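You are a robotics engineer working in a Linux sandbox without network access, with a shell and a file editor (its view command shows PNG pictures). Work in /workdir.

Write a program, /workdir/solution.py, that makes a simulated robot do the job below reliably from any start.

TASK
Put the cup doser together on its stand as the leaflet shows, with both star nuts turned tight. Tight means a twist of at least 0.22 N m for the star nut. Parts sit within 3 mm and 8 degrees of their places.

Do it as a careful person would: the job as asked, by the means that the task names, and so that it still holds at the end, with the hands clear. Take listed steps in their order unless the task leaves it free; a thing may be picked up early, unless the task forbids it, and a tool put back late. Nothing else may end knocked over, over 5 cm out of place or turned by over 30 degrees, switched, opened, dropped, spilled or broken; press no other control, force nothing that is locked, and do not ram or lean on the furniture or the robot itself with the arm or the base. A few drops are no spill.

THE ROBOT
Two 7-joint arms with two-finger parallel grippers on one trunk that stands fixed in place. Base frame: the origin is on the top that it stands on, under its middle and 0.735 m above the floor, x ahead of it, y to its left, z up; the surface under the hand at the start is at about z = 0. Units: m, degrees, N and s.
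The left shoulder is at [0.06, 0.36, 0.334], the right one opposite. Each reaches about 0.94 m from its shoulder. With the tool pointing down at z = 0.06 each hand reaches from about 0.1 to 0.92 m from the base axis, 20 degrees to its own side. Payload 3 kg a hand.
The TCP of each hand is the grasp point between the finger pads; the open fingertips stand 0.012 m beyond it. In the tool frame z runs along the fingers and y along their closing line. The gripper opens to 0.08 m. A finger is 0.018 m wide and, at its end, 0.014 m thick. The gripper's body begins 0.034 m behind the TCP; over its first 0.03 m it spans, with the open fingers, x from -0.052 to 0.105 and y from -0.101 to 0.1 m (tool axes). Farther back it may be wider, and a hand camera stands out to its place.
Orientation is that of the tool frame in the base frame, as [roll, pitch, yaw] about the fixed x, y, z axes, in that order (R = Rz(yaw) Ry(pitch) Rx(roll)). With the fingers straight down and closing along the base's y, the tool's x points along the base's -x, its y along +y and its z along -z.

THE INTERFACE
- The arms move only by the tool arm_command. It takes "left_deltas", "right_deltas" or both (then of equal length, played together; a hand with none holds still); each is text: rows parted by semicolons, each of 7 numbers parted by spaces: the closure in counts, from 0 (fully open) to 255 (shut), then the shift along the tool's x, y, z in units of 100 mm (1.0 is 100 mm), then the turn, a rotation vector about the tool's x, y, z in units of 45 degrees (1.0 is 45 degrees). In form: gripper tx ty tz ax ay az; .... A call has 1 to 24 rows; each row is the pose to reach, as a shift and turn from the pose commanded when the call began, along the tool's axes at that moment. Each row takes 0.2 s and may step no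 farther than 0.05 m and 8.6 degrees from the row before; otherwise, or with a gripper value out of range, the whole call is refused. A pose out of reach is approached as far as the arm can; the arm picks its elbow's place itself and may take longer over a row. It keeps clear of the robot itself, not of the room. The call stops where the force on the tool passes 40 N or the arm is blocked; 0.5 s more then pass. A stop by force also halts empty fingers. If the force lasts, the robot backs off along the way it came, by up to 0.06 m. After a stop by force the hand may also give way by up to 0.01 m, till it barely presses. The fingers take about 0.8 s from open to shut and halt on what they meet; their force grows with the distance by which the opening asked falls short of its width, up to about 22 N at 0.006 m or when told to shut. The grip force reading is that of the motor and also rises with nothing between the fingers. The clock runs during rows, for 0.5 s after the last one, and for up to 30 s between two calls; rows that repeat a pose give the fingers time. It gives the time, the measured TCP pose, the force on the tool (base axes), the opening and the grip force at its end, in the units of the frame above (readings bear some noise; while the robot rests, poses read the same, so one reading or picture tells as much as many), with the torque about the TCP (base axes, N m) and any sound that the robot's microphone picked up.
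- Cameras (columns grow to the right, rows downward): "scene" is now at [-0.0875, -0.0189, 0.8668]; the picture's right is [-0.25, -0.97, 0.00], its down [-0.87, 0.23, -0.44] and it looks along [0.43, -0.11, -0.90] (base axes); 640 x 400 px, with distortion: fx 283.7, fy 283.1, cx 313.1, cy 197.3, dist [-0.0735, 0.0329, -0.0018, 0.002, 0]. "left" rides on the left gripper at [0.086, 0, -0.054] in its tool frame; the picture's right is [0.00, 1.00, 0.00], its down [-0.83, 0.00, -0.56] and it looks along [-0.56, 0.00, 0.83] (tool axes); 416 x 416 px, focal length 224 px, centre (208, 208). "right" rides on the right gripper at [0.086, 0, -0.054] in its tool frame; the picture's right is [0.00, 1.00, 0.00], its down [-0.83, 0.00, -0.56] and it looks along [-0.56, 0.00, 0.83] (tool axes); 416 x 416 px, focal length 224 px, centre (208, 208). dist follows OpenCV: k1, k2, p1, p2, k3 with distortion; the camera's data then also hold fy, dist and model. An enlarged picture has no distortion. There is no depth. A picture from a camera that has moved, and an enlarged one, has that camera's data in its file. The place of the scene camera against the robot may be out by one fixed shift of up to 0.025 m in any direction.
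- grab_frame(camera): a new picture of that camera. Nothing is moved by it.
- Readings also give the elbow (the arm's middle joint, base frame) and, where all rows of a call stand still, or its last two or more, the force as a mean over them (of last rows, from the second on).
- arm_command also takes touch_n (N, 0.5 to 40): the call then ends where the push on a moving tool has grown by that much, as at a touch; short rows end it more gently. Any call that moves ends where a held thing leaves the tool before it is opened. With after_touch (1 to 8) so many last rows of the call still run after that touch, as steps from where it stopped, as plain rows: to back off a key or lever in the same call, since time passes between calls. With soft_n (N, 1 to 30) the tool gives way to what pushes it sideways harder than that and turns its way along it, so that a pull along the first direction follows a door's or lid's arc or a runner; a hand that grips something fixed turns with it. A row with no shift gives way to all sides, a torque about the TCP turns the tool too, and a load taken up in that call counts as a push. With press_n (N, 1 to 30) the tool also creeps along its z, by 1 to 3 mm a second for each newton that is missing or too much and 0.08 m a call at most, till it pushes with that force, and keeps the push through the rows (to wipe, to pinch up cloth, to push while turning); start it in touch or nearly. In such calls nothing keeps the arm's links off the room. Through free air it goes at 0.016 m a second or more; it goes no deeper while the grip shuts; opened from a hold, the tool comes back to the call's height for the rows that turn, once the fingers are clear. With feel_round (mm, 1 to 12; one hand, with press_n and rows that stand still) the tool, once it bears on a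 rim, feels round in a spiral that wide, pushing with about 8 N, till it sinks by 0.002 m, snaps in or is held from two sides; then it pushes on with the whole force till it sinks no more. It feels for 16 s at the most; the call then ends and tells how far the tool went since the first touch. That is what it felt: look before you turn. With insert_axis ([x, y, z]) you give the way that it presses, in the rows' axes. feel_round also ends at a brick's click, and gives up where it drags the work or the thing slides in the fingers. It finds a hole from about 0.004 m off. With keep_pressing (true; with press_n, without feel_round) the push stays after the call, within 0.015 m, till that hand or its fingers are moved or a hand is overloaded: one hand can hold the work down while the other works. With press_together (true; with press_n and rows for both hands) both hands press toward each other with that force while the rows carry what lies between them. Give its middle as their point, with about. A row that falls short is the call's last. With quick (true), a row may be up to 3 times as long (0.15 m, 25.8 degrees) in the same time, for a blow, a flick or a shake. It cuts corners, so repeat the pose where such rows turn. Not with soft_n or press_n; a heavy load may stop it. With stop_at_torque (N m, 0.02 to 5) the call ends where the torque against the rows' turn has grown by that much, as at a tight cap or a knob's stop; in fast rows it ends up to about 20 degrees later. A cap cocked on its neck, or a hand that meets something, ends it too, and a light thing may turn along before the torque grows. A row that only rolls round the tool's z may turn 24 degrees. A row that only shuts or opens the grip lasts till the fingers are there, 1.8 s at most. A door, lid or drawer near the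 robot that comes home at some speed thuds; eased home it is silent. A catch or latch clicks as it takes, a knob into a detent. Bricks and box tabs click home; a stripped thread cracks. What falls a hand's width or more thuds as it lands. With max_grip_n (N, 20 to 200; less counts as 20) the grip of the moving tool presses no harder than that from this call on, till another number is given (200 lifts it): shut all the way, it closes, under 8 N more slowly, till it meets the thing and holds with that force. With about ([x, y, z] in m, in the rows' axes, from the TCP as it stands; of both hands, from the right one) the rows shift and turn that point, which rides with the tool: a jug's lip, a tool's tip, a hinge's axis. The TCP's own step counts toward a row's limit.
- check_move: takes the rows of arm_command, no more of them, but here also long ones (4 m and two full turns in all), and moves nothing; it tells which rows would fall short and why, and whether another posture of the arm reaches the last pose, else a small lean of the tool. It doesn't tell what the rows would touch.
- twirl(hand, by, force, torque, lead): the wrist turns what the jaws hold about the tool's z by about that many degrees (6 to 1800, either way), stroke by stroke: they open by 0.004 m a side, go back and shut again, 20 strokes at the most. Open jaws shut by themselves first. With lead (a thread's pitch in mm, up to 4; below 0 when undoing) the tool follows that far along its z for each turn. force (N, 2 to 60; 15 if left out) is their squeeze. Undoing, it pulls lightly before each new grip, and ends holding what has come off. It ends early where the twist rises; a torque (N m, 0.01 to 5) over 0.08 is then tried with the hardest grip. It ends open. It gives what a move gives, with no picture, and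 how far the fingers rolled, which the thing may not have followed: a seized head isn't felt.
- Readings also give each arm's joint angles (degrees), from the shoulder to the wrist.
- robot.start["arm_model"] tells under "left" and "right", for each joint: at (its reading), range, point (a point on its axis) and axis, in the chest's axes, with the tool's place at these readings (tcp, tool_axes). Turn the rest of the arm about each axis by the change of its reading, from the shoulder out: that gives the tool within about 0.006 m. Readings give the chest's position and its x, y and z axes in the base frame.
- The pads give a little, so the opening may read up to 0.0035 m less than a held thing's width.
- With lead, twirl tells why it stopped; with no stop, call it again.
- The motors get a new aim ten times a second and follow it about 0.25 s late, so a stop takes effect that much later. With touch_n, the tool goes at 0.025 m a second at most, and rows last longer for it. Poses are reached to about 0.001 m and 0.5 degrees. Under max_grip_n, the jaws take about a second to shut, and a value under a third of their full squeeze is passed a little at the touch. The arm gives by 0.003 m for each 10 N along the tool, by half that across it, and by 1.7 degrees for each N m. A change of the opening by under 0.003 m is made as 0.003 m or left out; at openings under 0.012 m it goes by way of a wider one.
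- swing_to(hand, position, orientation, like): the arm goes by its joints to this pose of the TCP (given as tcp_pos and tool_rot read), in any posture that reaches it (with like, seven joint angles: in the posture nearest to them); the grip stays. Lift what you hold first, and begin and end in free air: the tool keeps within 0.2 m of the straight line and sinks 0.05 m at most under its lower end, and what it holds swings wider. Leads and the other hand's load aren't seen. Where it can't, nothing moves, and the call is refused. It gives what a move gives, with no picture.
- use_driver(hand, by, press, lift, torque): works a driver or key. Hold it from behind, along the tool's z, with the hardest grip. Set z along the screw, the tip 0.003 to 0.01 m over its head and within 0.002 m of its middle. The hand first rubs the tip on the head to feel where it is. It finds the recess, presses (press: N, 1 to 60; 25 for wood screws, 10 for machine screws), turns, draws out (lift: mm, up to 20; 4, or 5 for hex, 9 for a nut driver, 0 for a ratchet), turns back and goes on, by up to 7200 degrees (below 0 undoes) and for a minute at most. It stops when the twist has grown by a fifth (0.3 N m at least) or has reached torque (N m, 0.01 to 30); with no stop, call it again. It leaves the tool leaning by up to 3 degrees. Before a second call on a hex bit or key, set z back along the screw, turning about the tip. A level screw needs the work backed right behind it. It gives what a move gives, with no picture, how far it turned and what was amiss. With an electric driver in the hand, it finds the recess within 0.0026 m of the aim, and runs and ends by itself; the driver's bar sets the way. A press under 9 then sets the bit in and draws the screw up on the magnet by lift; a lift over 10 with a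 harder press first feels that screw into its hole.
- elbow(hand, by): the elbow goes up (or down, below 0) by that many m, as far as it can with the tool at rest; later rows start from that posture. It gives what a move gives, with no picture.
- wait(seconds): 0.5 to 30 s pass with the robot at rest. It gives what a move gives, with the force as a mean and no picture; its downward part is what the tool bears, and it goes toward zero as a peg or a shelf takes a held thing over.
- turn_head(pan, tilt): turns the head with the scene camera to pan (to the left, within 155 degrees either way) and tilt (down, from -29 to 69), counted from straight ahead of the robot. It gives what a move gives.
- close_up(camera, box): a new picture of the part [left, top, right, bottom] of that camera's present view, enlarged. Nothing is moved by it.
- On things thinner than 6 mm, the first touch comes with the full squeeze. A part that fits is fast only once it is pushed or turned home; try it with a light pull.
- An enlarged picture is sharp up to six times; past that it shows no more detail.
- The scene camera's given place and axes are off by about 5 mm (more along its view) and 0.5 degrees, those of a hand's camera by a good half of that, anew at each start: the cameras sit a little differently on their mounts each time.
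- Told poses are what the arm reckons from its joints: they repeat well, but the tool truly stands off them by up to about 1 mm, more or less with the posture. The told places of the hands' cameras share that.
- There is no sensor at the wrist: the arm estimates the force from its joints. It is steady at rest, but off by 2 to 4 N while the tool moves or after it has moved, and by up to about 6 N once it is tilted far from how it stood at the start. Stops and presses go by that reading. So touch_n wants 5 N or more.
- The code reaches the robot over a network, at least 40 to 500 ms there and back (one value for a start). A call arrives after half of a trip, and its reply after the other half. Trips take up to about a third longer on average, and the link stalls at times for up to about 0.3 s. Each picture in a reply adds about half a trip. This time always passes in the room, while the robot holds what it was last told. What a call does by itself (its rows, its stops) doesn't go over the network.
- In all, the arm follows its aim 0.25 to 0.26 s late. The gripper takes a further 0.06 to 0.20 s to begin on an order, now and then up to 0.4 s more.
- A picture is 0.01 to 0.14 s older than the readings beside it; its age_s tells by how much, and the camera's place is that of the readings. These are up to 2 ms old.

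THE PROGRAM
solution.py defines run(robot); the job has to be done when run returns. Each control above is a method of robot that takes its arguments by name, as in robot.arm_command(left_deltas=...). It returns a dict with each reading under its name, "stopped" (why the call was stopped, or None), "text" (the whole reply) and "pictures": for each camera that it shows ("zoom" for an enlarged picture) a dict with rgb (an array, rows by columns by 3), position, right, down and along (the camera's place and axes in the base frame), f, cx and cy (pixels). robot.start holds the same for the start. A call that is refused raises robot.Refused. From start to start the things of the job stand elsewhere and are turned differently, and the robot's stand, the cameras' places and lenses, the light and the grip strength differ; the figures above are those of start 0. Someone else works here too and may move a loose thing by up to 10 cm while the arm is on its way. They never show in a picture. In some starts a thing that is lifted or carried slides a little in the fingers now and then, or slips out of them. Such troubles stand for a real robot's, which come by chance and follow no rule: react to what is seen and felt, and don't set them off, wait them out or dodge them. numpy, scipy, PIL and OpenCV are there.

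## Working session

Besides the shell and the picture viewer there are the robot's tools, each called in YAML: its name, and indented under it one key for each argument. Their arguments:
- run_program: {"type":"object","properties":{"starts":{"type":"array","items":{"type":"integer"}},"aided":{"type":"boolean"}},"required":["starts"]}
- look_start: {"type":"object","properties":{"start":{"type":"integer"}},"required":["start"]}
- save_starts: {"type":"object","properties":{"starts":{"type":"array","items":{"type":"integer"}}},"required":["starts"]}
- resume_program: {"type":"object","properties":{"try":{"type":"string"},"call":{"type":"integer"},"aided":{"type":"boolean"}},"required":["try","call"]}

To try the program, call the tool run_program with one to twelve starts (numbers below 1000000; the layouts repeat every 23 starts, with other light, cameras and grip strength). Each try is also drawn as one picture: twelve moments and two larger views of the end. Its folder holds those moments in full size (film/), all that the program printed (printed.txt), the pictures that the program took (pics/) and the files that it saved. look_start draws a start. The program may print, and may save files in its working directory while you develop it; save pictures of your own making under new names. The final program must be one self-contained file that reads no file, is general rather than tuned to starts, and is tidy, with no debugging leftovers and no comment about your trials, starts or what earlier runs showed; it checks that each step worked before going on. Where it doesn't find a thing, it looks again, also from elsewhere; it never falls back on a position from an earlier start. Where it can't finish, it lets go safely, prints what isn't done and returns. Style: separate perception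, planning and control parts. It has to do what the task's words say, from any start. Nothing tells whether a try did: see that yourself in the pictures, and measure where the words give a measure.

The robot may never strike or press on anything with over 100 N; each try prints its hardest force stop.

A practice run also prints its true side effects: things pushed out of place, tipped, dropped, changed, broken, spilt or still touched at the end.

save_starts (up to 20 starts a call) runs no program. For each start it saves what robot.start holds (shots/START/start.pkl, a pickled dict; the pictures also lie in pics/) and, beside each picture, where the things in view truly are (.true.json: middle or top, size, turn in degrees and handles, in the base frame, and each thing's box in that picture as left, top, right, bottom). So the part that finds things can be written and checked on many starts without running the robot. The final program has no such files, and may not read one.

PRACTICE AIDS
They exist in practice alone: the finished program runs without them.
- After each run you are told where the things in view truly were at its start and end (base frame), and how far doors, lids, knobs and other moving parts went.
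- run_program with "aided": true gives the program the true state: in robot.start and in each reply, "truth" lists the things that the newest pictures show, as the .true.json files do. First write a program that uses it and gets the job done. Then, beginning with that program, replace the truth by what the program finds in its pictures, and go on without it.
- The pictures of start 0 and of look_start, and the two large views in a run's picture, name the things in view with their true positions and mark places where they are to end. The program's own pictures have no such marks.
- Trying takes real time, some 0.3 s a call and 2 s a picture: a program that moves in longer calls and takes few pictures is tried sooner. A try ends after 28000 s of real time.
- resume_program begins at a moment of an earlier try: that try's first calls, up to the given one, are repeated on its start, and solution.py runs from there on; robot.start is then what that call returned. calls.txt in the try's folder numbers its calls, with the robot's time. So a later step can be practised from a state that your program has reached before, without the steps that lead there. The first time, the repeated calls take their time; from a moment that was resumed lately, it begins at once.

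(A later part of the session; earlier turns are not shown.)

```bash
cd /workdir && ls && wc -l src/* solution.py && cat build.sh ed.py
```

```text
build.sh
devlib.py
dump.py
ed.py
exp1.py
exp2.py
exp3.py
exp4.py
exp5_tail.py
fd2.py
fd3.py
fd4.py
fd5.py
fitdims.py
kin.py
meas.py
mont.py
par.pkl
pics
resume.pkl
resume.py
runs
shots
solution.py
src
start0
t_body.py
t_body2.py
t_body3.py
t_body4.py
t_cal.py
t_det.py
t_log.py
t_nut.py
t_off.py
t_parts.py
t_plan.py
t_rel.py
t_stand.py
t_std.py
t_stud.py
t_track.py
t_track2.py
t_x.py
v
   127 src/dev_tail.py
   403 src/p1_geometry.py
   343 src/p2_perception.py
   330 src/p3_planning.py
   272 src/p4_control.py
   654 src/p5_task.py
  2129 solution.py
  4258 total
#!/bin/bash
cd /workdir; cat src/p[1-9]_*.py > solution.py; [ "$1" = final ] || cat src/dev_tail.py >> solution.py; python3 -c "import solution" && wc -l solution.py
def sub(path,old,new,count=1):
    s=open(path).read(); assert s.count(old)>=1,(path,old[:70]); open(path,'w').write(s.replace(old,new) if count==0 else s.replace(old,new,count))
def between(path,start,end,new):
    s=open(path).read(); a=s.index(start); b=s.index(end,a) if end else len(s); open(path,'w').write(s[:a]+new+s[b:])
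p1,p2,p3,p4,p5=[f'/workdir/src/{n}.py' for n in ('p1_geometry','p2_perception','p3_planning','p4_control','p5_task')]
dev='/workdir/src/dev_tail.py'
```

```bash
cd /workdir && cat src/p5_task.py | head -520
```

```text
# --------------------------------------------------------------------------------------
# The job
# --------------------------------------------------------------------------------------

class Workplace:
    """What is known of the table: the stand with what is fitted on it, the loose parts and the leaflets."""

    def __init__(self):
        self.stand = None
        self.leaflets, self.loose = [], []
        self.fitted = {}        # seat: its part's pose in the stand's frame
        self.ground = []        # places that are known to be on the table
        self.phantoms = []      # parts that the head saw and a closer look did not bear out
        self.fallen = set()     # the kinds of which a part may have fallen over
        self.stale = True       # whether a part has got to an unknown place

    def base(self, seat, fitted=None):
        """The body that a seat belongs to."""
        return next((part_at(seat.on, self.stand.pose @ pose) for other, pose in (fitted or self.fitted).items()
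                     if other.kind is seat.on), self.stand)

    def place(self, seat, fitted=None):
        return self.base(seat, fitted).pose @ seat.pose

    def fitted_before(self, seat):
        """What will have been fitted when a seat's turn comes."""
        fitted = dict(self.fitted)
        for other in SEATS[:SEATS.index(seat)]:
            fitted.setdefault(other, inverse(self.stand.pose) @ self.place(other, fitted))
        return fitted

    def fixtures(self, fitted=None):
        if self.stand is None:
            return [Body(TRUNK, np.eye(4))]
        return [Body(TRUNK, np.eye(4)), self.stand, *self.leaflets,
                *(part_at(seat.kind, self.stand.pose @ pose) for seat, pose in (fitted or self.fitted).items())]

    def bodies(self, without=None, fitted=None):
        return [body for body in self.fixtures(fitted) + self.loose
                if without is None or body.shape is not without.shape or apart(body.pose, without.pose)[0] > 5 * MM]

    def space(self, without=None, fitted=None):
        props = [Body(LEAFLET_PROP, leaflet.pose @ inverse(LEAFLET_SLOPE)) for leaflet in self.leaflets]
        return Space(self.bodies(without, fitted) + props)

    def needed(self, kind):
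        return sum(seat.kind is kind and seat not in self.fitted for seat in SEATS)

    def missing(self):
        return [kind for kind in KINDS if sum(part.kind is kind for part in self.loose) < self.needed(kind)]

    def discover(self, pictures, hiding=(), ignored=()):
        """Adds the missing parts that show in the pictures."""
        for tumbled in (False, True):
            kinds = [kind for kind in self.missing() if not tumbled or kind in self.fallen]
            for match in find_parts(pictures, self.bodies() + list(hiding), kinds, tumbled):
                part = at_rest(match.body)
                if part.kind in self.missing() and not any(part.kind is other.kind and overlap(part, other)
                                                           for other in ignored):
                    self.loose.append(part)

    def take_sighting(self, seat, seen):
        """Brings the stand in line with where the body that a seat belongs to was seen."""
        turned = turn(z=heading(inverse(self.base(seat).pose) @ seen.pose))
        self.stand = self.stand.moved(shift(*(seen.pose - self.base(seat).pose)[:2, 3]) @ self.stand.pose
                                      @ (np.eye(4) if seat.on else turned))
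        for other, pose in self.fitted.items():
            if seat.on and seat.on in (other.kind, other.on):
                self.fitted[other] = turned @ pose


def on_table(body):
    return body.moved(make_pose(body.pose[:3, 3] * (1, 1, 0), spin([0, 0, heading(body.pose)])))


@dataclass
class Pick:
    part: Body
    grip: Grip
    way: Approach

    @property
    def cost(self):
        return self.way.cost

    @property
    def held(self):
        return inverse(self.grip.poses[-1]) @ self.part.pose


@dataclass
class Placing:
    """A load that is lined up over its seat."""
    arm: Arm
    seat: Seat
    above: np.ndarray   # the tool's pose above the stand
    seated: float       # the tool's height with the part home
    short: float        # by how much the hand has to stay above that
    tight: bool = False


class Planner:
    """Chooses arms, grips and places."""

    def __init__(self, workplace, arms):
        self.workplace, self.arms = workplace, arms
        self.dead_ends = []     # arms, and poses that they failed to get to

    def effort(self, arm, pose):
        """What it costs to get an arm to a pose."""
        if any(other is arm and close(pose, failed, 0.02, 20) for other, failed in self.dead_ends):
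            return np.inf
        distance, angle = apart(arm.pose, pose)
        return 4 if arm.parked else min(2.0, 40 * distance + angle / 10) + 2 * distance

    def view(self, point, distance):
        """A pose from which a hand's camera sees the table around a point."""
        space = self.workplace.space()
        options = viewpoints(space, point, distance, self.workplace.bodies())
        return cheapest(approach(arm.side, space, [tool], cost + self.effort(arm, tool))
                        for arm in self.arms.values() for cost, tool in options)

    def calibration(self, arm):
        """Poses that roll a hand half round above the stand, with a swerve toward the post."""
        stand, space = self.workplace.stand.pose, self.workplace.space()
        rolls = np.arange(0, 181, 30)
        places = apply(stand, at_height(np.outer(np.sin(np.radians(rolls)), (0.07, 0)), 0.19))
        options = []
        for first, offset in itertools.product(range(0, 360, 30), ((0, 0, 0), (0.03, 0.06, 0), (0.03, -0.06, 0))):
            poses = [shift(*place + offset) @ pointing_down(first + roll) for place, roll in zip(places, rolls)]
            options.append(approach(arm.side, space, poses, 30 * np.linalg.norm(offset) + self.effort(arm, poses[0])))
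        return cheapest(options)

    def picks(self, part, arm, space, options):
        ways = [(grip, approach(arm.side, space, grip.poses, grip.cost + self.effort(arm, grip.poses[0])))
                for grip in options]
        return sorted((Pick(part, grip, way) for grip, way in ways if way), key=lambda pick: pick.cost)

    def fitting(self, arm, seat, held, space, fitted=None):
        place = self.workplace.place(seat, fitted)
        mouth = apply(place, at_height(0.014 * unit(np.arange(0, 360, 30)), seat.depth + 2 * MM))
        bodies = self.workplace.fixtures(fitted)[1:]
        return cheapest(approach(arm.side, space, poses, cost + 8 * hidden_share(mouth, poses[1], bodies)
                                 + self.effort(arm, poses[0])) for cost, poses in fittings(seat, place, space, held))

    def direct_pick(self, part, seat, fitted=None):
        """A pick from which the same arm can bring the part to its seat."""
        space = self.workplace.space(part, fitted)
        options, best = grips(part, space) if lean(part.pose) < 45 else [], None
        for arm in self.arms.values():
            for pick in self.picks(part, arm, space, options)[:2]:
                fitting = self.fitting(arm, seat, pick.held, space, fitted)
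                if fitting:
                    pick.way.cost += fitting.cost
                    best = cheapest([best, pick])
                    break
        return best

    def any_pick(self, part):
        space = self.workplace.space(part)
        options = grips(part, space, makeshift=True)
        return cheapest(pick for arm in self.arms.values() for pick in self.picks(part, arm, space, options))

    def set_down(self, arm, seat):
        """A way to put the arm's load on a free spot, if possible one from which it can be brought to its seat later."""
        workplace, kind = self.workplace, arm.load.kind
        fitted = workplace.fitted_before(seat)
        space = workplace.space(fitted=fitted)
        border = cv2.convexHull(np.float32(workplace.ground))
        spots = [spot for spot in itertools.product(np.arange(0.15, 0.65, 0.03), np.arange(-0.7, 0.7, 0.03))
                 if cv2.pointPolygonTest(border, spot, False) > 0]
        room = space.tree.query(at_height(spots, 0.015))[0] - kind.shape.high[1]
        costs = (np.hypot(*(spots - workplace.stand.pose[:2, 3]).T) + 0.5 * np.hypot(*(spots - arm.pose[:2, 3]).T)
                 - 4 * np.minimum(room, 0.06))
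        hand, held = hand_at(arm.width + 0.014), standing(arm.load) @ inverse(arm.load.pose)
        fallback = None
        for index in [index for index in np.argsort(costs) if room[index] > 0.025][:150]:
            options = []
            for yaw in range(0, 360, 30):
                tool = shift(*spots[index]) @ turn(z=yaw) @ held
                poses = [shift(z=0.09) @ tool, shift(z=0.006) @ tool, tool]
                gap = way_gap(space, poses, [hand, arm.load])
                if gap > 0.008:
                    options.append(approach(arm.side, space, poses, tightness(gap) + self.effort(arm, poses[0])))
            for way in sorted(filter(None, options), key=lambda way: way.cost)[:4 if kind is SCRAPER else 1]:
                part = at_rest(arm.load.moved(way.poses[-1] @ arm.load.pose))
                if lean(part.pose) > 45 or self.direct_pick(part, seat, fitted):
                    return way
                fallback = fallback or way
        return fallback


class Job:
    ATTEMPTS = 8
    THREAD_PITCH = 1.25
    TORQUE = 0.4
    TOLERANCE = 2.8 * MM
    SPRING = 22 * MM    # how far the arm may give under a firm push
    # Where the hands look for missing parts: first where the robot hides the table from its head, then all over.
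    LOOKOUTS = [(0.25, -0.62), (0.25, 0.6), (0.1, 0.0), (0.05, -0.2), (0.05, 0.2), (0.45, -0.75), (0.45, 0.7),
                *itertools.product((0.3, 0.6), (0.35, 0.0, -0.35))]

    def __init__(self, robot):
        self.link = Link(robot)
        self.arms = {side: Arm(self.link, side) for side in ('left', 'right')}
        self.head = Head(self.link)
        self.workplace = Workplace()
        self.planner = Planner(self.workplace, self.arms)
        self.placing = None

    # Getting about

    def travel(self, arm, way):
        """Brings an arm to the beginning of an approach. One that it cannot make is not chosen again."""
        self.park(*(other for other in self.arms.values() if other is not arm))
        self.planner.dead_ends.append((arm, way.poses[0]))
        self.swing(arm, way.posture)
        if not arm.can_follow(way.poses):
            arm.straighten(way.posture)
            if not arm.can_follow(way.poses):
                raise OutOfReach(f'the {arm.side} hand cannot go in that way')
        self.planner.dead_ends.pop()

    def swing(self, arm, posture, insist=False):
        options = routes(arm.chain, self.workplace.space(), arm.joints, posture, arm.riders)
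        tried = []
        for stops in itertools.islice(options, 6):
            if arm.can_follow(arm.path(stops)):
                return arm.swing(stops)
            tried.append(stops)
        if not (tried and insist):
            raise OutOfReach(f'there is no clear way for the {arm.side} arm')
        return arm.swing(tried[0])

    def park(self, *arms):
        for arm in arms:
            if not arm.parked:
                self.swing(arm, PARKED, insist=True)
                arm.straighten(PARKED)

    def withdraw(self):
        """Lifts the hands out from between the things on the table."""
        for arm in self.arms.values():
            tool, space = arm.pose, self.workplace.space()
            rise = next((rise for rise in np.arange(0, 0.14, 0.01) if tool[2, 3] + rise > 0.11
                         and space.tool_gap(shift(z=rise) @ tool, arm.riders, 0.03) > 0.015), 0.02)
            if rise > 0:
                arm.move(shift(z=rise) @ tool, touch_n=20)

    # Looking

    def survey(self):
        """Finds the stand and the leaflets, and measures the head's camera and one hand's against the stand."""
        workplace, head = self.workplace, self.head
        self.park(*self.arms.values())
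        head.turn_to_next_view()
        overview = head.overview()
        found = find_stand(overview)
        if found is None:
            raise Setback('the stand was not found')
        seen = fit(head.close_up(overview.project(found.body.middle)), found.body,
                   Play((0.02, 0.02, 0.02), (0.3, 0.3, 5)), reach=6 * MM).body
        workplace.stand = rough = on_table(seen)
        leaflets = workplace.leaflets = find_leaflets(overview.seen_from(rough.pose @ inverse(seen.pose) @ overview.pose))
        self.calibrate(self.arms['right' if rough.pose[1, 3] > -0.1 else 'left'])
        head.error = workplace.stand.pose @ inverse(seen.pose)
        workplace.leaflets = [body.moved(workplace.stand.pose @ inverse(rough.pose) @ body.pose) for body in leaflets]
        workplace.ground = list(workplace.stand.surface[:, :2])

    def calibrate(self, arm):
        """Measures how a hand's camera sits by rolling the hand over the stand."""
        workplace, way = self.workplace, self.planner.calibration(arm)
        if way is None:
            raise Setback(f'the {arm.side} arm cannot reach the stand')
        self.travel(arm, way)
        views, stand = [], workplace.stand
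        for index, pose in enumerate(way.poses[::3]):
            arm.go(*way.poses[max(0, 3 * index - 2):3 * index], pose)
            picture, others = arm.look(), workplace.bodies(workplace.stand) + [arm.fingers]
            rough = locate(picture, stand, Play((0.02, 0.02, 0.005), (0.5, 0.5, 5)), others, 0.05,
                           [stand.pose @ turn(z=yaw) for yaw in range(-2, 3)])
            views.append(fit(picture, rough.body, Play((0.005, 0.005, 0.005), (1, 1, 1)), others))
            if views[-1].support < 0.4:
                raise Setback('the stand was not where it had been seen')
            stand = on_table(views[-1].body)
        arm.mount, workplace.stand = calibrate(views, stand)

    def ready(self, side):
        arm = self.arms[side]
        if arm.mount is None:
            self.calibrate(arm)
        return arm

    def take_stock(self):
        """Finds the loose parts, with the head and, while any is missing, with the hands' cameras."""
        workplace = self.workplace
        self.park(*self.arms.values())
        workplace.loose = []
        workplace.discover(self.head.tiles(), ignored=workplace.phantoms)
        for place in self.LOOKOUTS:
            view = workplace.missing() and self.planner.view(np.array([*place, 0]), 0.32)
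            if view:
                arm = self.ready(view.side)
                self.travel(arm, view)
                workplace.discover([arm.look()], [arm.fingers])
        workplace.ground += [part.middle[:2] for part in workplace.loose]
        workplace.fallen.update(workplace.missing())
        workplace.stale = False

    def review(self, arm, part):
        """Looks at a loose part and its neighbours from above, and checks that it is still there."""
        workplace, picture = self.workplace, arm.look()
        gone = []
        for body in sorted(workplace.loose, key=lambda body: body is not part):
            others = workplace.bodies(body) + [arm.fingers]
            if body is part or (apart(body.pose, part.pose)[0] < 0.2 and picture.edges(body, others)[2] > 0.8):
                match = locate(picture, body, UNDER_HAND, others)
                if match.likely:
                    body.pose = at_rest(match.body).pose
                else:
                    gone.append(body)
        if gone:
            workplace.loose = [body for body in workplace.loose if body not in gone]
            count = len(workplace.loose) + len(gone)
            workplace.discover([picture], [arm.fingers])
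            workplace.stale |= len(workplace.loose) < count
        if part in gone:
            workplace.phantoms = workplace.phantoms[-1:] + [part]
            raise Setback(f'the {part.kind.name} is no longer where it was')

    def measure_load(self, arm, picture):
        """Finds how the part sits between the fingers now."""
        tool, part = arm.pose, arm.carried
        others = [arm.fingers] + self.workplace.fixtures()[1:]
        axes, pads = tool[:3, :3], apply(tool, (0, 0, 0.007))
        firm = fit(picture, part, Play((1 * MM, 1 * MM, 0.25 * MM), (0.15, 0.25, 1.5), axes, pads), others)
        loose = Play((0.008, 1 * MM, 0.008), (1, 10, 8), axes, pads)
        slid = locate(picture, part, loose, others, 0.008)
        if max(firm.support, slid.support) < 0.55:
            slid = locate(picture, part, loose, others, 0.008,
                          [tool @ shift(z=0.007) @ turn(y=angle) @ shift(z=z * MM - 0.007) @ arm.load.pose
                           for angle in range(-48, 49, 6) for z in range(-12, 13, 4)])
        match = slid if slid.support > firm.support + 0.06 else firm
        arm.load = part.moved(inverse(tool) @ match.body.pose)
        return match.support > 0.35

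    def sight_seat(self, arm, picture, seat, play):
        """Where a seat is, as this hand's camera sees it."""
        workplace = self.workplace
        base = workplace.base(seat)
        others = workplace.bodies(base) + [arm.fingers] + ([arm.carried] if arm.load else [])
        match = fit(picture, base, Play((play, play, 0.4 * MM), (0.05, 0.05, 1.5 if seat.on else 0.2)), others)
        if match.support < 0.3:
            return workplace.place(seat)
        workplace.take_sighting(seat, match.body)
        return match.body.pose @ seat.pose

    # Taking and putting down

    def take(self, part, plan):
        """Takes a loose part with the pick that `plan` gives for it. Gives the arm that holds it."""
        looking = None
        for _ in range(5):
            pick = plan(part)
            if pick is None:
                raise Setback(f'the {part.kind.name} cannot be gripped where it lies')
            arm = self.ready(pick.way.side)
            arm.open(pick.grip.opening)
            if arm is looking and close(arm.pose, pick.grip.poses[0], 0.02, 12):
                if self.grip(arm, pick):
                    return arm
            else:
                self.travel(arm, pick.way)
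            self.review(arm, part)
            looking = arm
        raise Setback(f'the {part.kind.name} could not be taken')

    def grip(self, arm, pick):
        """Goes down on a part, grips it and lifts it. Where that fails, the hand comes back up empty."""
        part, (above, near, around) = pick.part, pick.grip.poses
        if arm.move(above, near, touch_n=10):
            match = locate(arm.look(part.surface), part, UNDER_HAND, self.workplace.bodies(part) + [arm.fingers], 0.005)
            seen = at_rest(match.body)
            if match.likely and close(seen.pose, part.pose, 4 * MM, 8):
                near, around = (seen.pose @ inverse(part.pose) @ pose for pose in (near, around))
                if arm.move(near, around, step=0.005, touch_n=8):
                    held = inverse(arm.pose) @ seen.pose
                    arm.shut()
                    if abs(arm.width - pick.grip.width) < 5 * MM:
                        self.workplace.loose.remove(part)
                        arm.load = part.moved(shift(y=-held[1, 3]) @ held)
                        arm.go(shift(z=3 * MM) @ around, shift(z=3 * MM) @ near, above)
                        return True
                    arm.open(pick.grip.opening)
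        arm.go(near, above)
        return False

    def put_down(self, arm, seat):
        way = self.planner.set_down(arm, seat)
        if way is None:
            raise Setback(f'there is no free spot for the {arm.load.kind.name}')
        self.travel(arm, way)
        if arm.move(way.poses[1], touch_n=10):
            arm.move(shift(z=-3 * MM) @ way.poses[2], step=0.0015, touch_n=5)
        part = at_rest(arm.carried)
        arm.open(arm.width + 0.014)
        self.workplace.loose.append(part)
        arm.go(way.poses[0])

    def relocate(self, part, seat):
        """Stands a part that cannot be brought to its seat as it lies on a free spot."""
        arm = self.take(part, self.planner.any_pick)
        self.measure_load(arm, arm.look(arm.carried.surface))
        self.put_down(arm, seat)

    def clear_ahead(self):
        """Moves those parts away now that the growing doser would shut in."""
        workplace = self.workplace
        if workplace.stale:
            self.take_stock()
        for part in list(workplace.loose):
            seat = last_seat(part.kind)
            if part in workplace.loose and np.linalg.norm(part.middle - workplace.stand.middle) < 0.3:
                if not grips(part, workplace.space(part, workplace.fitted_before(seat))) and self.planner.any_pick(part):
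                    self.relocate(part, seat)

    def fetch(self, seat):
        """Gets a part for a seat into a hand that can bring it there."""
        workplace, planner = self.workplace, self.planner
        if workplace.stale or not any(part.kind is seat.kind for part in workplace.loose):
            self.take_stock()
        for _ in range(3):
            parts = [part for part in workplace.loose if part.kind is seat.kind]
            if not parts:
                raise Lost(f'no {seat.kind.name} was found')
            pick = cheapest(planner.direct_pick(part, seat) for part in parts)
            if pick:
                return self.take(pick.part, lambda part: planner.direct_pick(part, seat))
            pick = cheapest(planner.any_pick(part) for part in parts)
            if pick is None:
                raise Setback(f'the {seat.kind.name} cannot be gripped where it lies')
            self.relocate(pick.part, seat)
        raise Setback(f'the {seat.kind.name} could not be stood where it can be fitted from')

    # Fitting

    def aim(self, arm, seat, play):
        """Looks at the load and its seat in one picture; gives the tool's pose that would seat it."""
        mouth = apply(self.workplace.place(seat), at_height(0.04 * unit(np.arange(0, 360, 45)), seat.depth))
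        picture = arm.look(np.vstack([arm.carried.surface, mouth]) if seat.on else None)
        if not self.measure_load(arm, picture):
            return None
        place = self.sight_seat(arm, picture, seat, play)
        twist = heading(inverse(place) @ arm.carried.pose)
        if seat.kind.symmetry and seat.kind is not NUT:
            twist = np.round(twist * seat.kind.symmetry / 360) * 360 / seat.kind.symmetry
        return place @ turn(z=twist) @ inverse(arm.load.pose)

    def line_up(self, arm, seat):
        """Brings the load just over its seat."""
        for _ in range(3):
            held = arm.load.pose
            way = held_squarely(arm.load) and self.planner.fitting(arm, seat, held, self.workplace.space())
            if not way:
                break
            self.travel(arm, way)
            seated = self.aim(arm, seat, 1.5 * MM)
            if seated is None:
                break
            if close(held, arm.load.pose, 2.5 * MM, 2.5):
                above = at_level(seated, arm.height)
                arm.go(above, shift(z=seat.depth + 3 * MM) @ seated, touch_n=10)
                seated = self.aim(arm, seat, 0.6 * MM)
                if seated is not None and close(held, arm.load.pose, 3.5 * MM, 3.5):
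                    arm.settle(shift(z=seat.depth + 2 * MM) @ seated)
                    short = (way.poses[2] @ held)[2, 3] - self.workplace.place(seat)[2, 3]
                    return Placing(arm, seat, above, seated[2, 3], short)
                arm.go(above)
        name = arm.load.kind.name
        self.put_down(arm, seat)
        raise Setback(f'the {name} has to be gripped anew')

    def slide_home(self, placing):
        """Lowers the load into its seat, feeling for the way where it catches. Tells whether it went in."""
        arm, seat = placing.arm, placing.seat
        mouth, lowest = placing.seated + seat.depth, placing.seated + placing.short
        entered = mouth - (2.5 if seat.on else 5.5) * MM
        arm.push_down(mouth - 8 * MM, 1.2 * MM, 7)
        if arm.height > entered:
            arm.feel_way_in()
            if arm.height > entered:
                return False
        if seat.on:
            self.centre_disc(arm, seat)
        goal, force = (lowest - self.SPRING, 22) if seat.kind.push_fit else (lowest, 14)
        arm.push_down(goal, 3 * MM, force)
        if arm.height > lowest + 5 * MM:
            axis = self.workplace.base(seat).pose if seat.on else self.workplace.place(seat)
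            arm.push_down(max(goal, arm.height - 0.02), 1 * MM, force + 6, sway_about=axis)
            arm.push_down(goal, 3 * MM, force + 6)
        return arm.height < (mouth - 8 * MM if seat.kind.push_fit else lowest + 8 * MM)

    def centre_disc(self, arm, seat):
        """Turns a disc, by the part in its hole, to the middle of its play on the shaft."""
        stand = self.workplace.stand.pose
        x, y, _ = apply(inverse(stand), arm.carried.pose[:3, 3])
        error = (np.degrees(np.arctan2(y, x)) + 30) % 60 - 30
        if abs(error) > 0.7:
            arm.move(stand @ turn(z=-error) @ inverse(stand) @ arm.commanded, step=0.001, touch_n=6)

    def press_home(self, placing, height):
        """Presses a part that stands up to `height` too high down by its rim, with the fingertips."""
        arm, seat = placing.arm, placing.seat
        place = self.workplace.place(seat)
        on_rim = place[2, 3] + seat.kind.shape.height + FINGERTIP
        arm.go(at_level(arm.commanded, on_rim + height + 6 * MM))
        arm.go(shift(*place[:2, 3] - arm.commanded[:2, 3]) @ arm.commanded)
        arm.open(seat.kind.width - (16 if seat.on else 9) * MM)
```

```bash
cd /workdir && sed -n 520,660p src/p5_task.py; cat src/p4_control.py
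```

```text
        arm.open(seat.kind.width - (16 if seat.on else 9) * MM)
        arm.push_down(placing.seated + placing.short if placing.short > 1 * MM else on_rim - self.SPRING, 2 * MM, 28)
        arm.rise_to(on_rim + height + 6 * MM)
        arm.open(seat.kind.width + 2 * RELEASE)

    def screw_on(self, placing):
        """Sets a nut on its stud and starts it on the thread. Tells whether it has caught."""
        arm = placing.arm
        arm.push_down(placing.seated + placing.seat.depth - 8 * MM, 1 * MM, 6)
        return arm.start_thread(FIRST_TURN)

    def tighten(self, placing):
        """Runs the nut between the fingers down its stud, until the twist reaches the torque."""
        arm = placing.arm
        stops = (arm.twirl(900, self.THREAD_PITCH, self.TORQUE) for _ in range(4))
        placing.tight = 'rose to the torque' in next(filter(None, stops), '')
        arm.open(NUT.width + 0.014)

    def retighten(self, placing, height):
        """Goes down on a nut that is already on its stud, and tightens it."""
        arm, place = placing.arm, self.workplace.place(placing.seat)
        arm.open(NUT.width + 0.014)
        arm.go(shift(*place[:2, 3] - arm.commanded[:2, 3]) @ arm.commanded)
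        arm.go(at_level(arm.commanded, placing.seated + max(height, 0)), step=0.005, touch_n=10)
        self.tighten(placing)

    def height_over_seat(self, arm, seat):
        """Looks how far above its place a part stands; None if it is not to be seen there."""
        workplace, picture = self.workplace, arm.look()
        place = self.sight_seat(arm, picture, seat, 1 * MM)
        expected = part_at(seat.kind, place)
        others = workplace.bodies(expected) + [arm.fingers]
        starts = [shift(z=z) @ place @ turn(z=twist) for z in np.arange(0, seat.depth + 0.004, 0.004)
                  for twist in (range(0, 60, 15) if seat.kind is NUT else [0])]
        play = Play((0.4 * MM, 0.4 * MM, 0.01), (0.5, 0.5, 10))
        match = max((fit(picture, expected.moved(start), play, others) for start in starts), key=lambda match: match.support)
        if match.support < 0.35:
            return None
        twist = heading(inverse(place) @ match.body.pose) if seat.kind.symmetry else 0
        workplace.fitted[seat] = inverse(workplace.stand.pose) @ workplace.place(seat) @ turn(z=twist)
        return match.body.pose[2, 3] - place[2, 3]

    def confirm(self, placing):
        """Looks whether a part has gone all the way down, and presses or screws it home if it has not."""
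        arm, seat, workplace = placing.arm, placing.seat, self.workplace
        for _ in range(3):
            arm.rise_to(placing.above[2, 3])
            height = self.height_over_seat(arm, seat)
            if height is None:
                pose = workplace.fitted.pop(seat)
                self.take_stock()
                if seat.kind not in workplace.missing():
                    raise Setback(f'the {seat.kind.name} has come off')
                workplace.fitted[seat] = pose
                return
            if seat.kind is NUT:
                if placing.tight and height < self.TOLERANCE:
                    return
                self.retighten(placing, height)
            elif height < self.TOLERANCE or height + seat.kind.overlap < placing.short:
                return
            else:
                self.press_home(placing, height)
        arm.rise_to(placing.above[2, 3])

    def place_part(self, seat):
        """Fetches a part, sets it in its seat and lets go of it."""
        arm = next((arm for arm in self.arms.values() if arm.load), None)
        if arm and arm.load.kind is not seat.kind:
            self.put_down(arm, last_seat(arm.load.kind))
        if not (arm and arm.load):
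            arm = self.fetch(seat)
        placing = self.placing = self.line_up(arm, seat)
        if not (self.screw_on if seat.kind is NUT else self.slide_home)(placing):
            arm.rise_to(placing.above[2, 3])
            raise Setback(f'the {seat.kind.name} did not go in')
        self.workplace.fitted[seat] = inverse(self.workplace.stand.pose) @ self.workplace.place(seat)
        if seat.kind is NUT:
            self.tighten(placing)
        else:
            height = arm.height - placing.seated
            arm.open(seat.kind.width + 2 * RELEASE)
            if seat.kind.push_fit:
                self.press_home(placing, height + 6 * MM)

    def fit_part(self, seat):
        if seat not in self.workplace.fitted:
            self.place_part(seat)
        self.confirm(self.placing)
        self.planner.dead_ends.clear()

    # The whole

    def persist(self, step, *arguments):
        """Runs a step, and again after a setback, until it works or the attempts are used up."""
        spent = 0
        while True:
            try:
                if spent:
                    self.withdraw()
                return step(*arguments)
            except Setback as setback:
                if isinstance(setback, Slip):
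                    self.workplace.stale = True
                    self.workplace.fallen.add(setback.kind)
                spent += setback.weight
                if spent >= self.ATTEMPTS:
                    raise
                print(f'Trying again: {setback}.')

    def leave(self):
        for arm in self.arms.values():
            if arm.load:
                self.put_down(arm, last_seat(arm.load.kind))
        self.park(*self.arms.values())

    def run(self):
        try:
            self.persist(self.survey)
            self.persist(self.clear_ahead)
            for seat in SEATS:
                self.persist(self.fit_part, seat)
            print('The cup doser is assembled.')
        except Setback as setback:
            left = ', '.join(seat.kind.name for seat in SEATS if seat not in self.workplace.fitted)
            print(f'Not finished: {setback}. Still to be fitted: {left}.')
        try:
            self.withdraw()
            self.persist(self.leave)
        except Setback as setback:
            print(f'The arms could not be parked: {setback}.')


def run(robot):
    Job(robot).run()


# --------------------------------------------------------------------------------------
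# Control
# --------------------------------------------------------------------------------------

class Setback(Exception):
    """A step did not work; the job draws back, looks again and takes another run at it."""
    weight = 1      # how many attempts it uses up


class Slip(Setback):
    """A part has left the fingers."""

    def __init__(self, kind):
        super().__init__(f'the {kind.name} slipped out of the fingers')
        self.kind = kind


class Lost(Setback):
    """A part is nowhere to be seen."""
    weight = 4


class OutOfReach(Setback):
    """The arm cannot go the way that was chosen."""
    weight = 0.25


class Link:
    """The robot, with its latest readings."""

    def __init__(self, robot):
        self.robot, self.readings = robot, robot.start

    def call(self, control, **arguments):
        try:
            reply = getattr(self.robot, control)(**arguments)
        except self.robot.Refused as refusal:
            raise Setback(f'{control} was refused: {refusal}') from refusal
        if 'left_tcp_pos' in reply:
            self.readings = reply
        return reply

    def close_up(self, camera, box):
        reply = self.call('close_up', camera=camera, box=[int(side) for side in box])
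        return Picture.from_reply(reply['pictures']['zoom'])


def closure_for(opening):
    return int(np.clip(round(255 * (1 - opening / 0.08)), 0, 255))


class Arm:
    VIEW, FOCAL = 416, 224
    ROWS = 22

    def __init__(self, link, side):
        self.link, self.side, self.chain = link, side, Chain(side)
        self.closure = closure_for(self.width)
        self.commanded = self.pose      # rows count from this pose
        self.mount = None               # how the camera truly sits, once that has been measured
        self.load = None                # the part between the fingers, in the tool frame
        self.shut_width = 0.0

    def reading(self, name):
        return self.link.readings[f'{self.side}_{name}']

    @property
    def pose(self):
        return make_pose(self.reading('tcp_pos'), Rotation.from_euler('xyz', self.reading('tool_rot'), True).as_matrix())

    @property
    def height(self):
        return self.reading('tcp_pos')[2]

    @property
    def stopped(self):
        return bool(self.link.readings.get('stopped'))

    @property
    def joints(self):
        return np.array(self.reading('joint angles'))

    @property
    def width(self):
        return self.reading('width')

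    @property
    def parked(self):
        return apart(self.pose, self.chain.forward(PARKED)[0])[0] < 0.03

    @property
    def riders(self):
        return [hand_at(self.width)] + ([self.load] if self.load else [])

    @property
    def carried(self):
        return self.load.moved(self.pose @ self.load.pose)

    @property
    def fingers(self):
        """What of the hand can hide things from its own camera."""
        return Body(Shape(*hand_at(self.width).shape.blocks[:7]), self.pose)

    def act(self, control, **arguments):
        """A control that finds its own way, after which the tool is commanded to where it stands."""
        reply = self.link.call(control, hand=self.side, **arguments)
        self.commanded = self.pose
        return reply

    def deltas(self, poses):
        start = inverse(self.commanded)
        steps = [np.r_[(start @ pose)[:3, 3] / 0.1, rotation_vector(start @ pose) / 45] for pose in poses]
        return {f'{self.side}_deltas': ';'.join(f'{self.closure} ' + ' '.join(f'{number:.5f}' for number in step)
                                                for step in steps)}

    def can_follow(self, way):
        """Asks the robot whether the arm would get through the poses."""
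        sample = way[::-int(np.ceil(len(way) / self.ROWS))][::-1]
        return f'{self.side} hand would fall short' not in self.link.call('check_move', **self.deltas(sample))

    def rows(self, poses, **options):
        """Plays poses, one to a row. Tells whether the tool got to the last without being stopped."""
        self.link.call('arm_command', **self.deltas(poses), **options)
        arrived = not self.stopped and close(self.pose, poses[-1], 6 * MM, 2.5)
        self.commanded = blend(poses[-1], self.pose, 0.3) if arrived else self.pose
        self.check_load()
        return arrived

    def follow(self, way, **options):
        """Plays any number of poses, catching up where the tool falls a little short. Tells whether it got through."""
        for first in range(0, len(way), self.ROWS):
            part = way[first:first + self.ROWS]
            goal = part[-1]
            if not self.rows(part + [goal], **options):
                if self.stopped or not close(self.pose, goal, 0.04, 10):
                    return False
                if not self.rows(between(self.pose, goal, 0.01, 3) + [goal], **options):
                    return False
        return True

    def move(self, *poses, step=0.02, **options):
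        """Goes along straight lines through the poses. Tells whether it got there."""
        return self.follow([pose for a, b in zip([self.commanded, *poses], poses) for pose in between(a, b, step, 7)],
                           **options)

    def go(self, *poses, step=0.02, **options):
        if not self.move(*poses, step=step, **options):
            raise Setback(f'the {self.side} hand was stopped on its way')

    def rise_to(self, level):
        self.go(at_level(self.commanded, level))

    def settle(self, pose):
        """Goes to a nearby pose as exactly as the arm can."""
        for _ in range(3):
            if not close(self.pose, pose, 0.35 * MM, 0.4):
                self.go(pose, step=0.01)

    def push_down(self, level, step, force, sway_about=None):
        """Lowers the tool toward a level until it meets a force, and leaves it resting there.

        With `sway_about`, it also turns to and fro about that pose's z axis.
        """
        drop = self.commanded[2, 3] - level
        way = between(self.commanded, shift(z=-drop) @ self.commanded, max(step, drop / self.ROWS), 7)
        if sway_about is not None:
            way = [sway_about @ turn(z=2 * np.sin(row * np.pi / 4)) @ inverse(sway_about) @ pose
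                   for row, pose in enumerate(way)]
        self.rows(way + way[-1:], touch_n=force)
        if not self.stopped and self.height > level + 2 * MM:
            self.commanded = way[-1]
            self.rows([at_level(way[-1], self.height)] * 2)

    def feel_way_in(self):
        """Presses the load down on a rim and feels round until it sinks."""
        self.rows([self.commanded] * 3, press_n=8, feel_round=3, insert_axis=(-self.pose[2, :3]).tolist())
        self.commanded = self.pose

    def start_thread(self, degrees):
        """Turns the load clockwise on a stud without letting go. Tells whether a light pull then finds it caught."""
        start = self.commanded
        self.rows([start @ turn(z=angle) for angle in np.arange(0, degrees + 1, 15)], press_n=5)
        resting = self.commanded = at_level(start @ turn(z=degrees), self.height)
        self.rows([shift(z=rise * MM) @ resting for rise in (2, 4, 6, 8, 8)])
        caught = self.height < resting[2, 3] + 2.5 * MM
        self.commanded = shift(z=8 * MM) @ resting
        self.rows([shift(z=2 * MM) @ resting] * 2)
        return caught

    def path(self, stops):
        """The tool's poses on a swing by the joints through the stops."""
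        return [pose for start, end in zip([self.joints, *stops], stops) for pose in self.chain.swing(start, end, 0.04, 7.5)]

    def swing(self, stops):
        if not self.follow(self.path(stops)):
            raise Setback(f'the {self.side} arm was stopped on its way')
        if np.linalg.norm(self.chain.forward(self.joints)[1][0] - self.chain.forward(stops[-1])[1][0]) > 0.07:
            self.straighten(stops[-1])

    def straighten(self, posture):
        """Brings the elbow to where a posture has it, in steps so small that the tool keeps its place."""
        start, place = self.joints, dict(position=self.reading('tcp_pos'), orientation=self.reading('tool_rot'))
        stray = apart(self.chain.forward((start + posture) / 2)[0], self.chain.forward(start)[0])[0]
        with contextlib.suppress(Setback):
            for like in np.linspace(start, posture, 2 + int(np.sqrt(stray / (6 * MM))))[1:]:
                self.act('swing_to', **place, like=like.tolist())
        self.check_load()

    def open(self, opening):
        self.load = None
        if self.closure != closure_for(opening):
            self.closure = closure_for(opening)
            self.rows([self.commanded])

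    def shut(self):
        self.closure = 255
        self.rows([self.commanded])
        self.shut_width = self.width

    def check_load(self):
        if self.load and self.width < self.shut_width - 0.009:
            kind, self.load = self.load.kind, None
            raise Slip(kind)

    def look(self, points=None):
        """A picture from the hand's camera, enlarged to the given points."""
        box = [0, 0, self.VIEW, self.VIEW]
        if points is not None:
            offsets = apply(inverse(self.pose), points) - CAMERA
            pixels = (self.VIEW / 2 + self.FOCAL * offsets @ np.c_[(0, 1, 0), np.cross(SIGHT, (0, 1, 0))]
                      / np.maximum(offsets @ SIGHT, 0.01)[:, None])
            half = np.clip(np.ptp(pixels, axis=0).max() / 2 + 14, 45, self.VIEW / 2)
            middle = np.clip((pixels.min(0) + pixels.max(0)) / 2, half, self.VIEW - half)
            corner = np.round(middle - half)
            box = [*corner, *np.minimum(corner + int(2 * half), self.VIEW)]
        picture = self.link.close_up(self.side, box)
        # The camera is placed by the tool's reading, so that what it sees is in the frame in which the arm moves.
        pose = make_pose(apply(self.pose, CAMERA), picture.pose[:3, :3])
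        return picture.seen_from(pose if self.mount is None else pose @ self.mount)

    def twirl(self, degrees, lead, torque):
        """Screws on what is between the fingers. Gives the reason why that stopped early, if it did."""
        self.load = None
        reply = self.act('twirl', by=degrees, lead=lead, torque=torque)
        self.closure = closure_for(self.width)
        return reply['stopped']


class Head:
    VIEWS = [(0, 65), (-15, 60), (15, 60), (0, 50)]     # pan and tilt
    SIZE, TILE = np.array([640, 400]), np.array([213, 133])

    def __init__(self, link):
        self.link, self.views = link, itertools.cycle(self.VIEWS)
        self.error = np.eye(4)      # from the told place of the camera to its true one

    def turn_to_next_view(self):
        pan, tilt = next(self.views)
        self.link.call('turn_head', pan=pan, tilt=tilt)

    def overview(self):
        return self.link.close_up('scene', (0, 0, *self.SIZE))

    def close_up(self, pixel):
        corner = np.clip(np.round(pixel - self.TILE / 2), 0, self.SIZE - self.TILE)
        return self.link.close_up('scene', (*corner, *corner + self.TILE))

    def tiles(self):
        pictures = [self.close_up(np.array([u, v])) for v in (141, 236) for u in (136, 258, 380, 502)]
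        return [picture.seen_from(self.error @ picture.pose) for picture in pictures]
```

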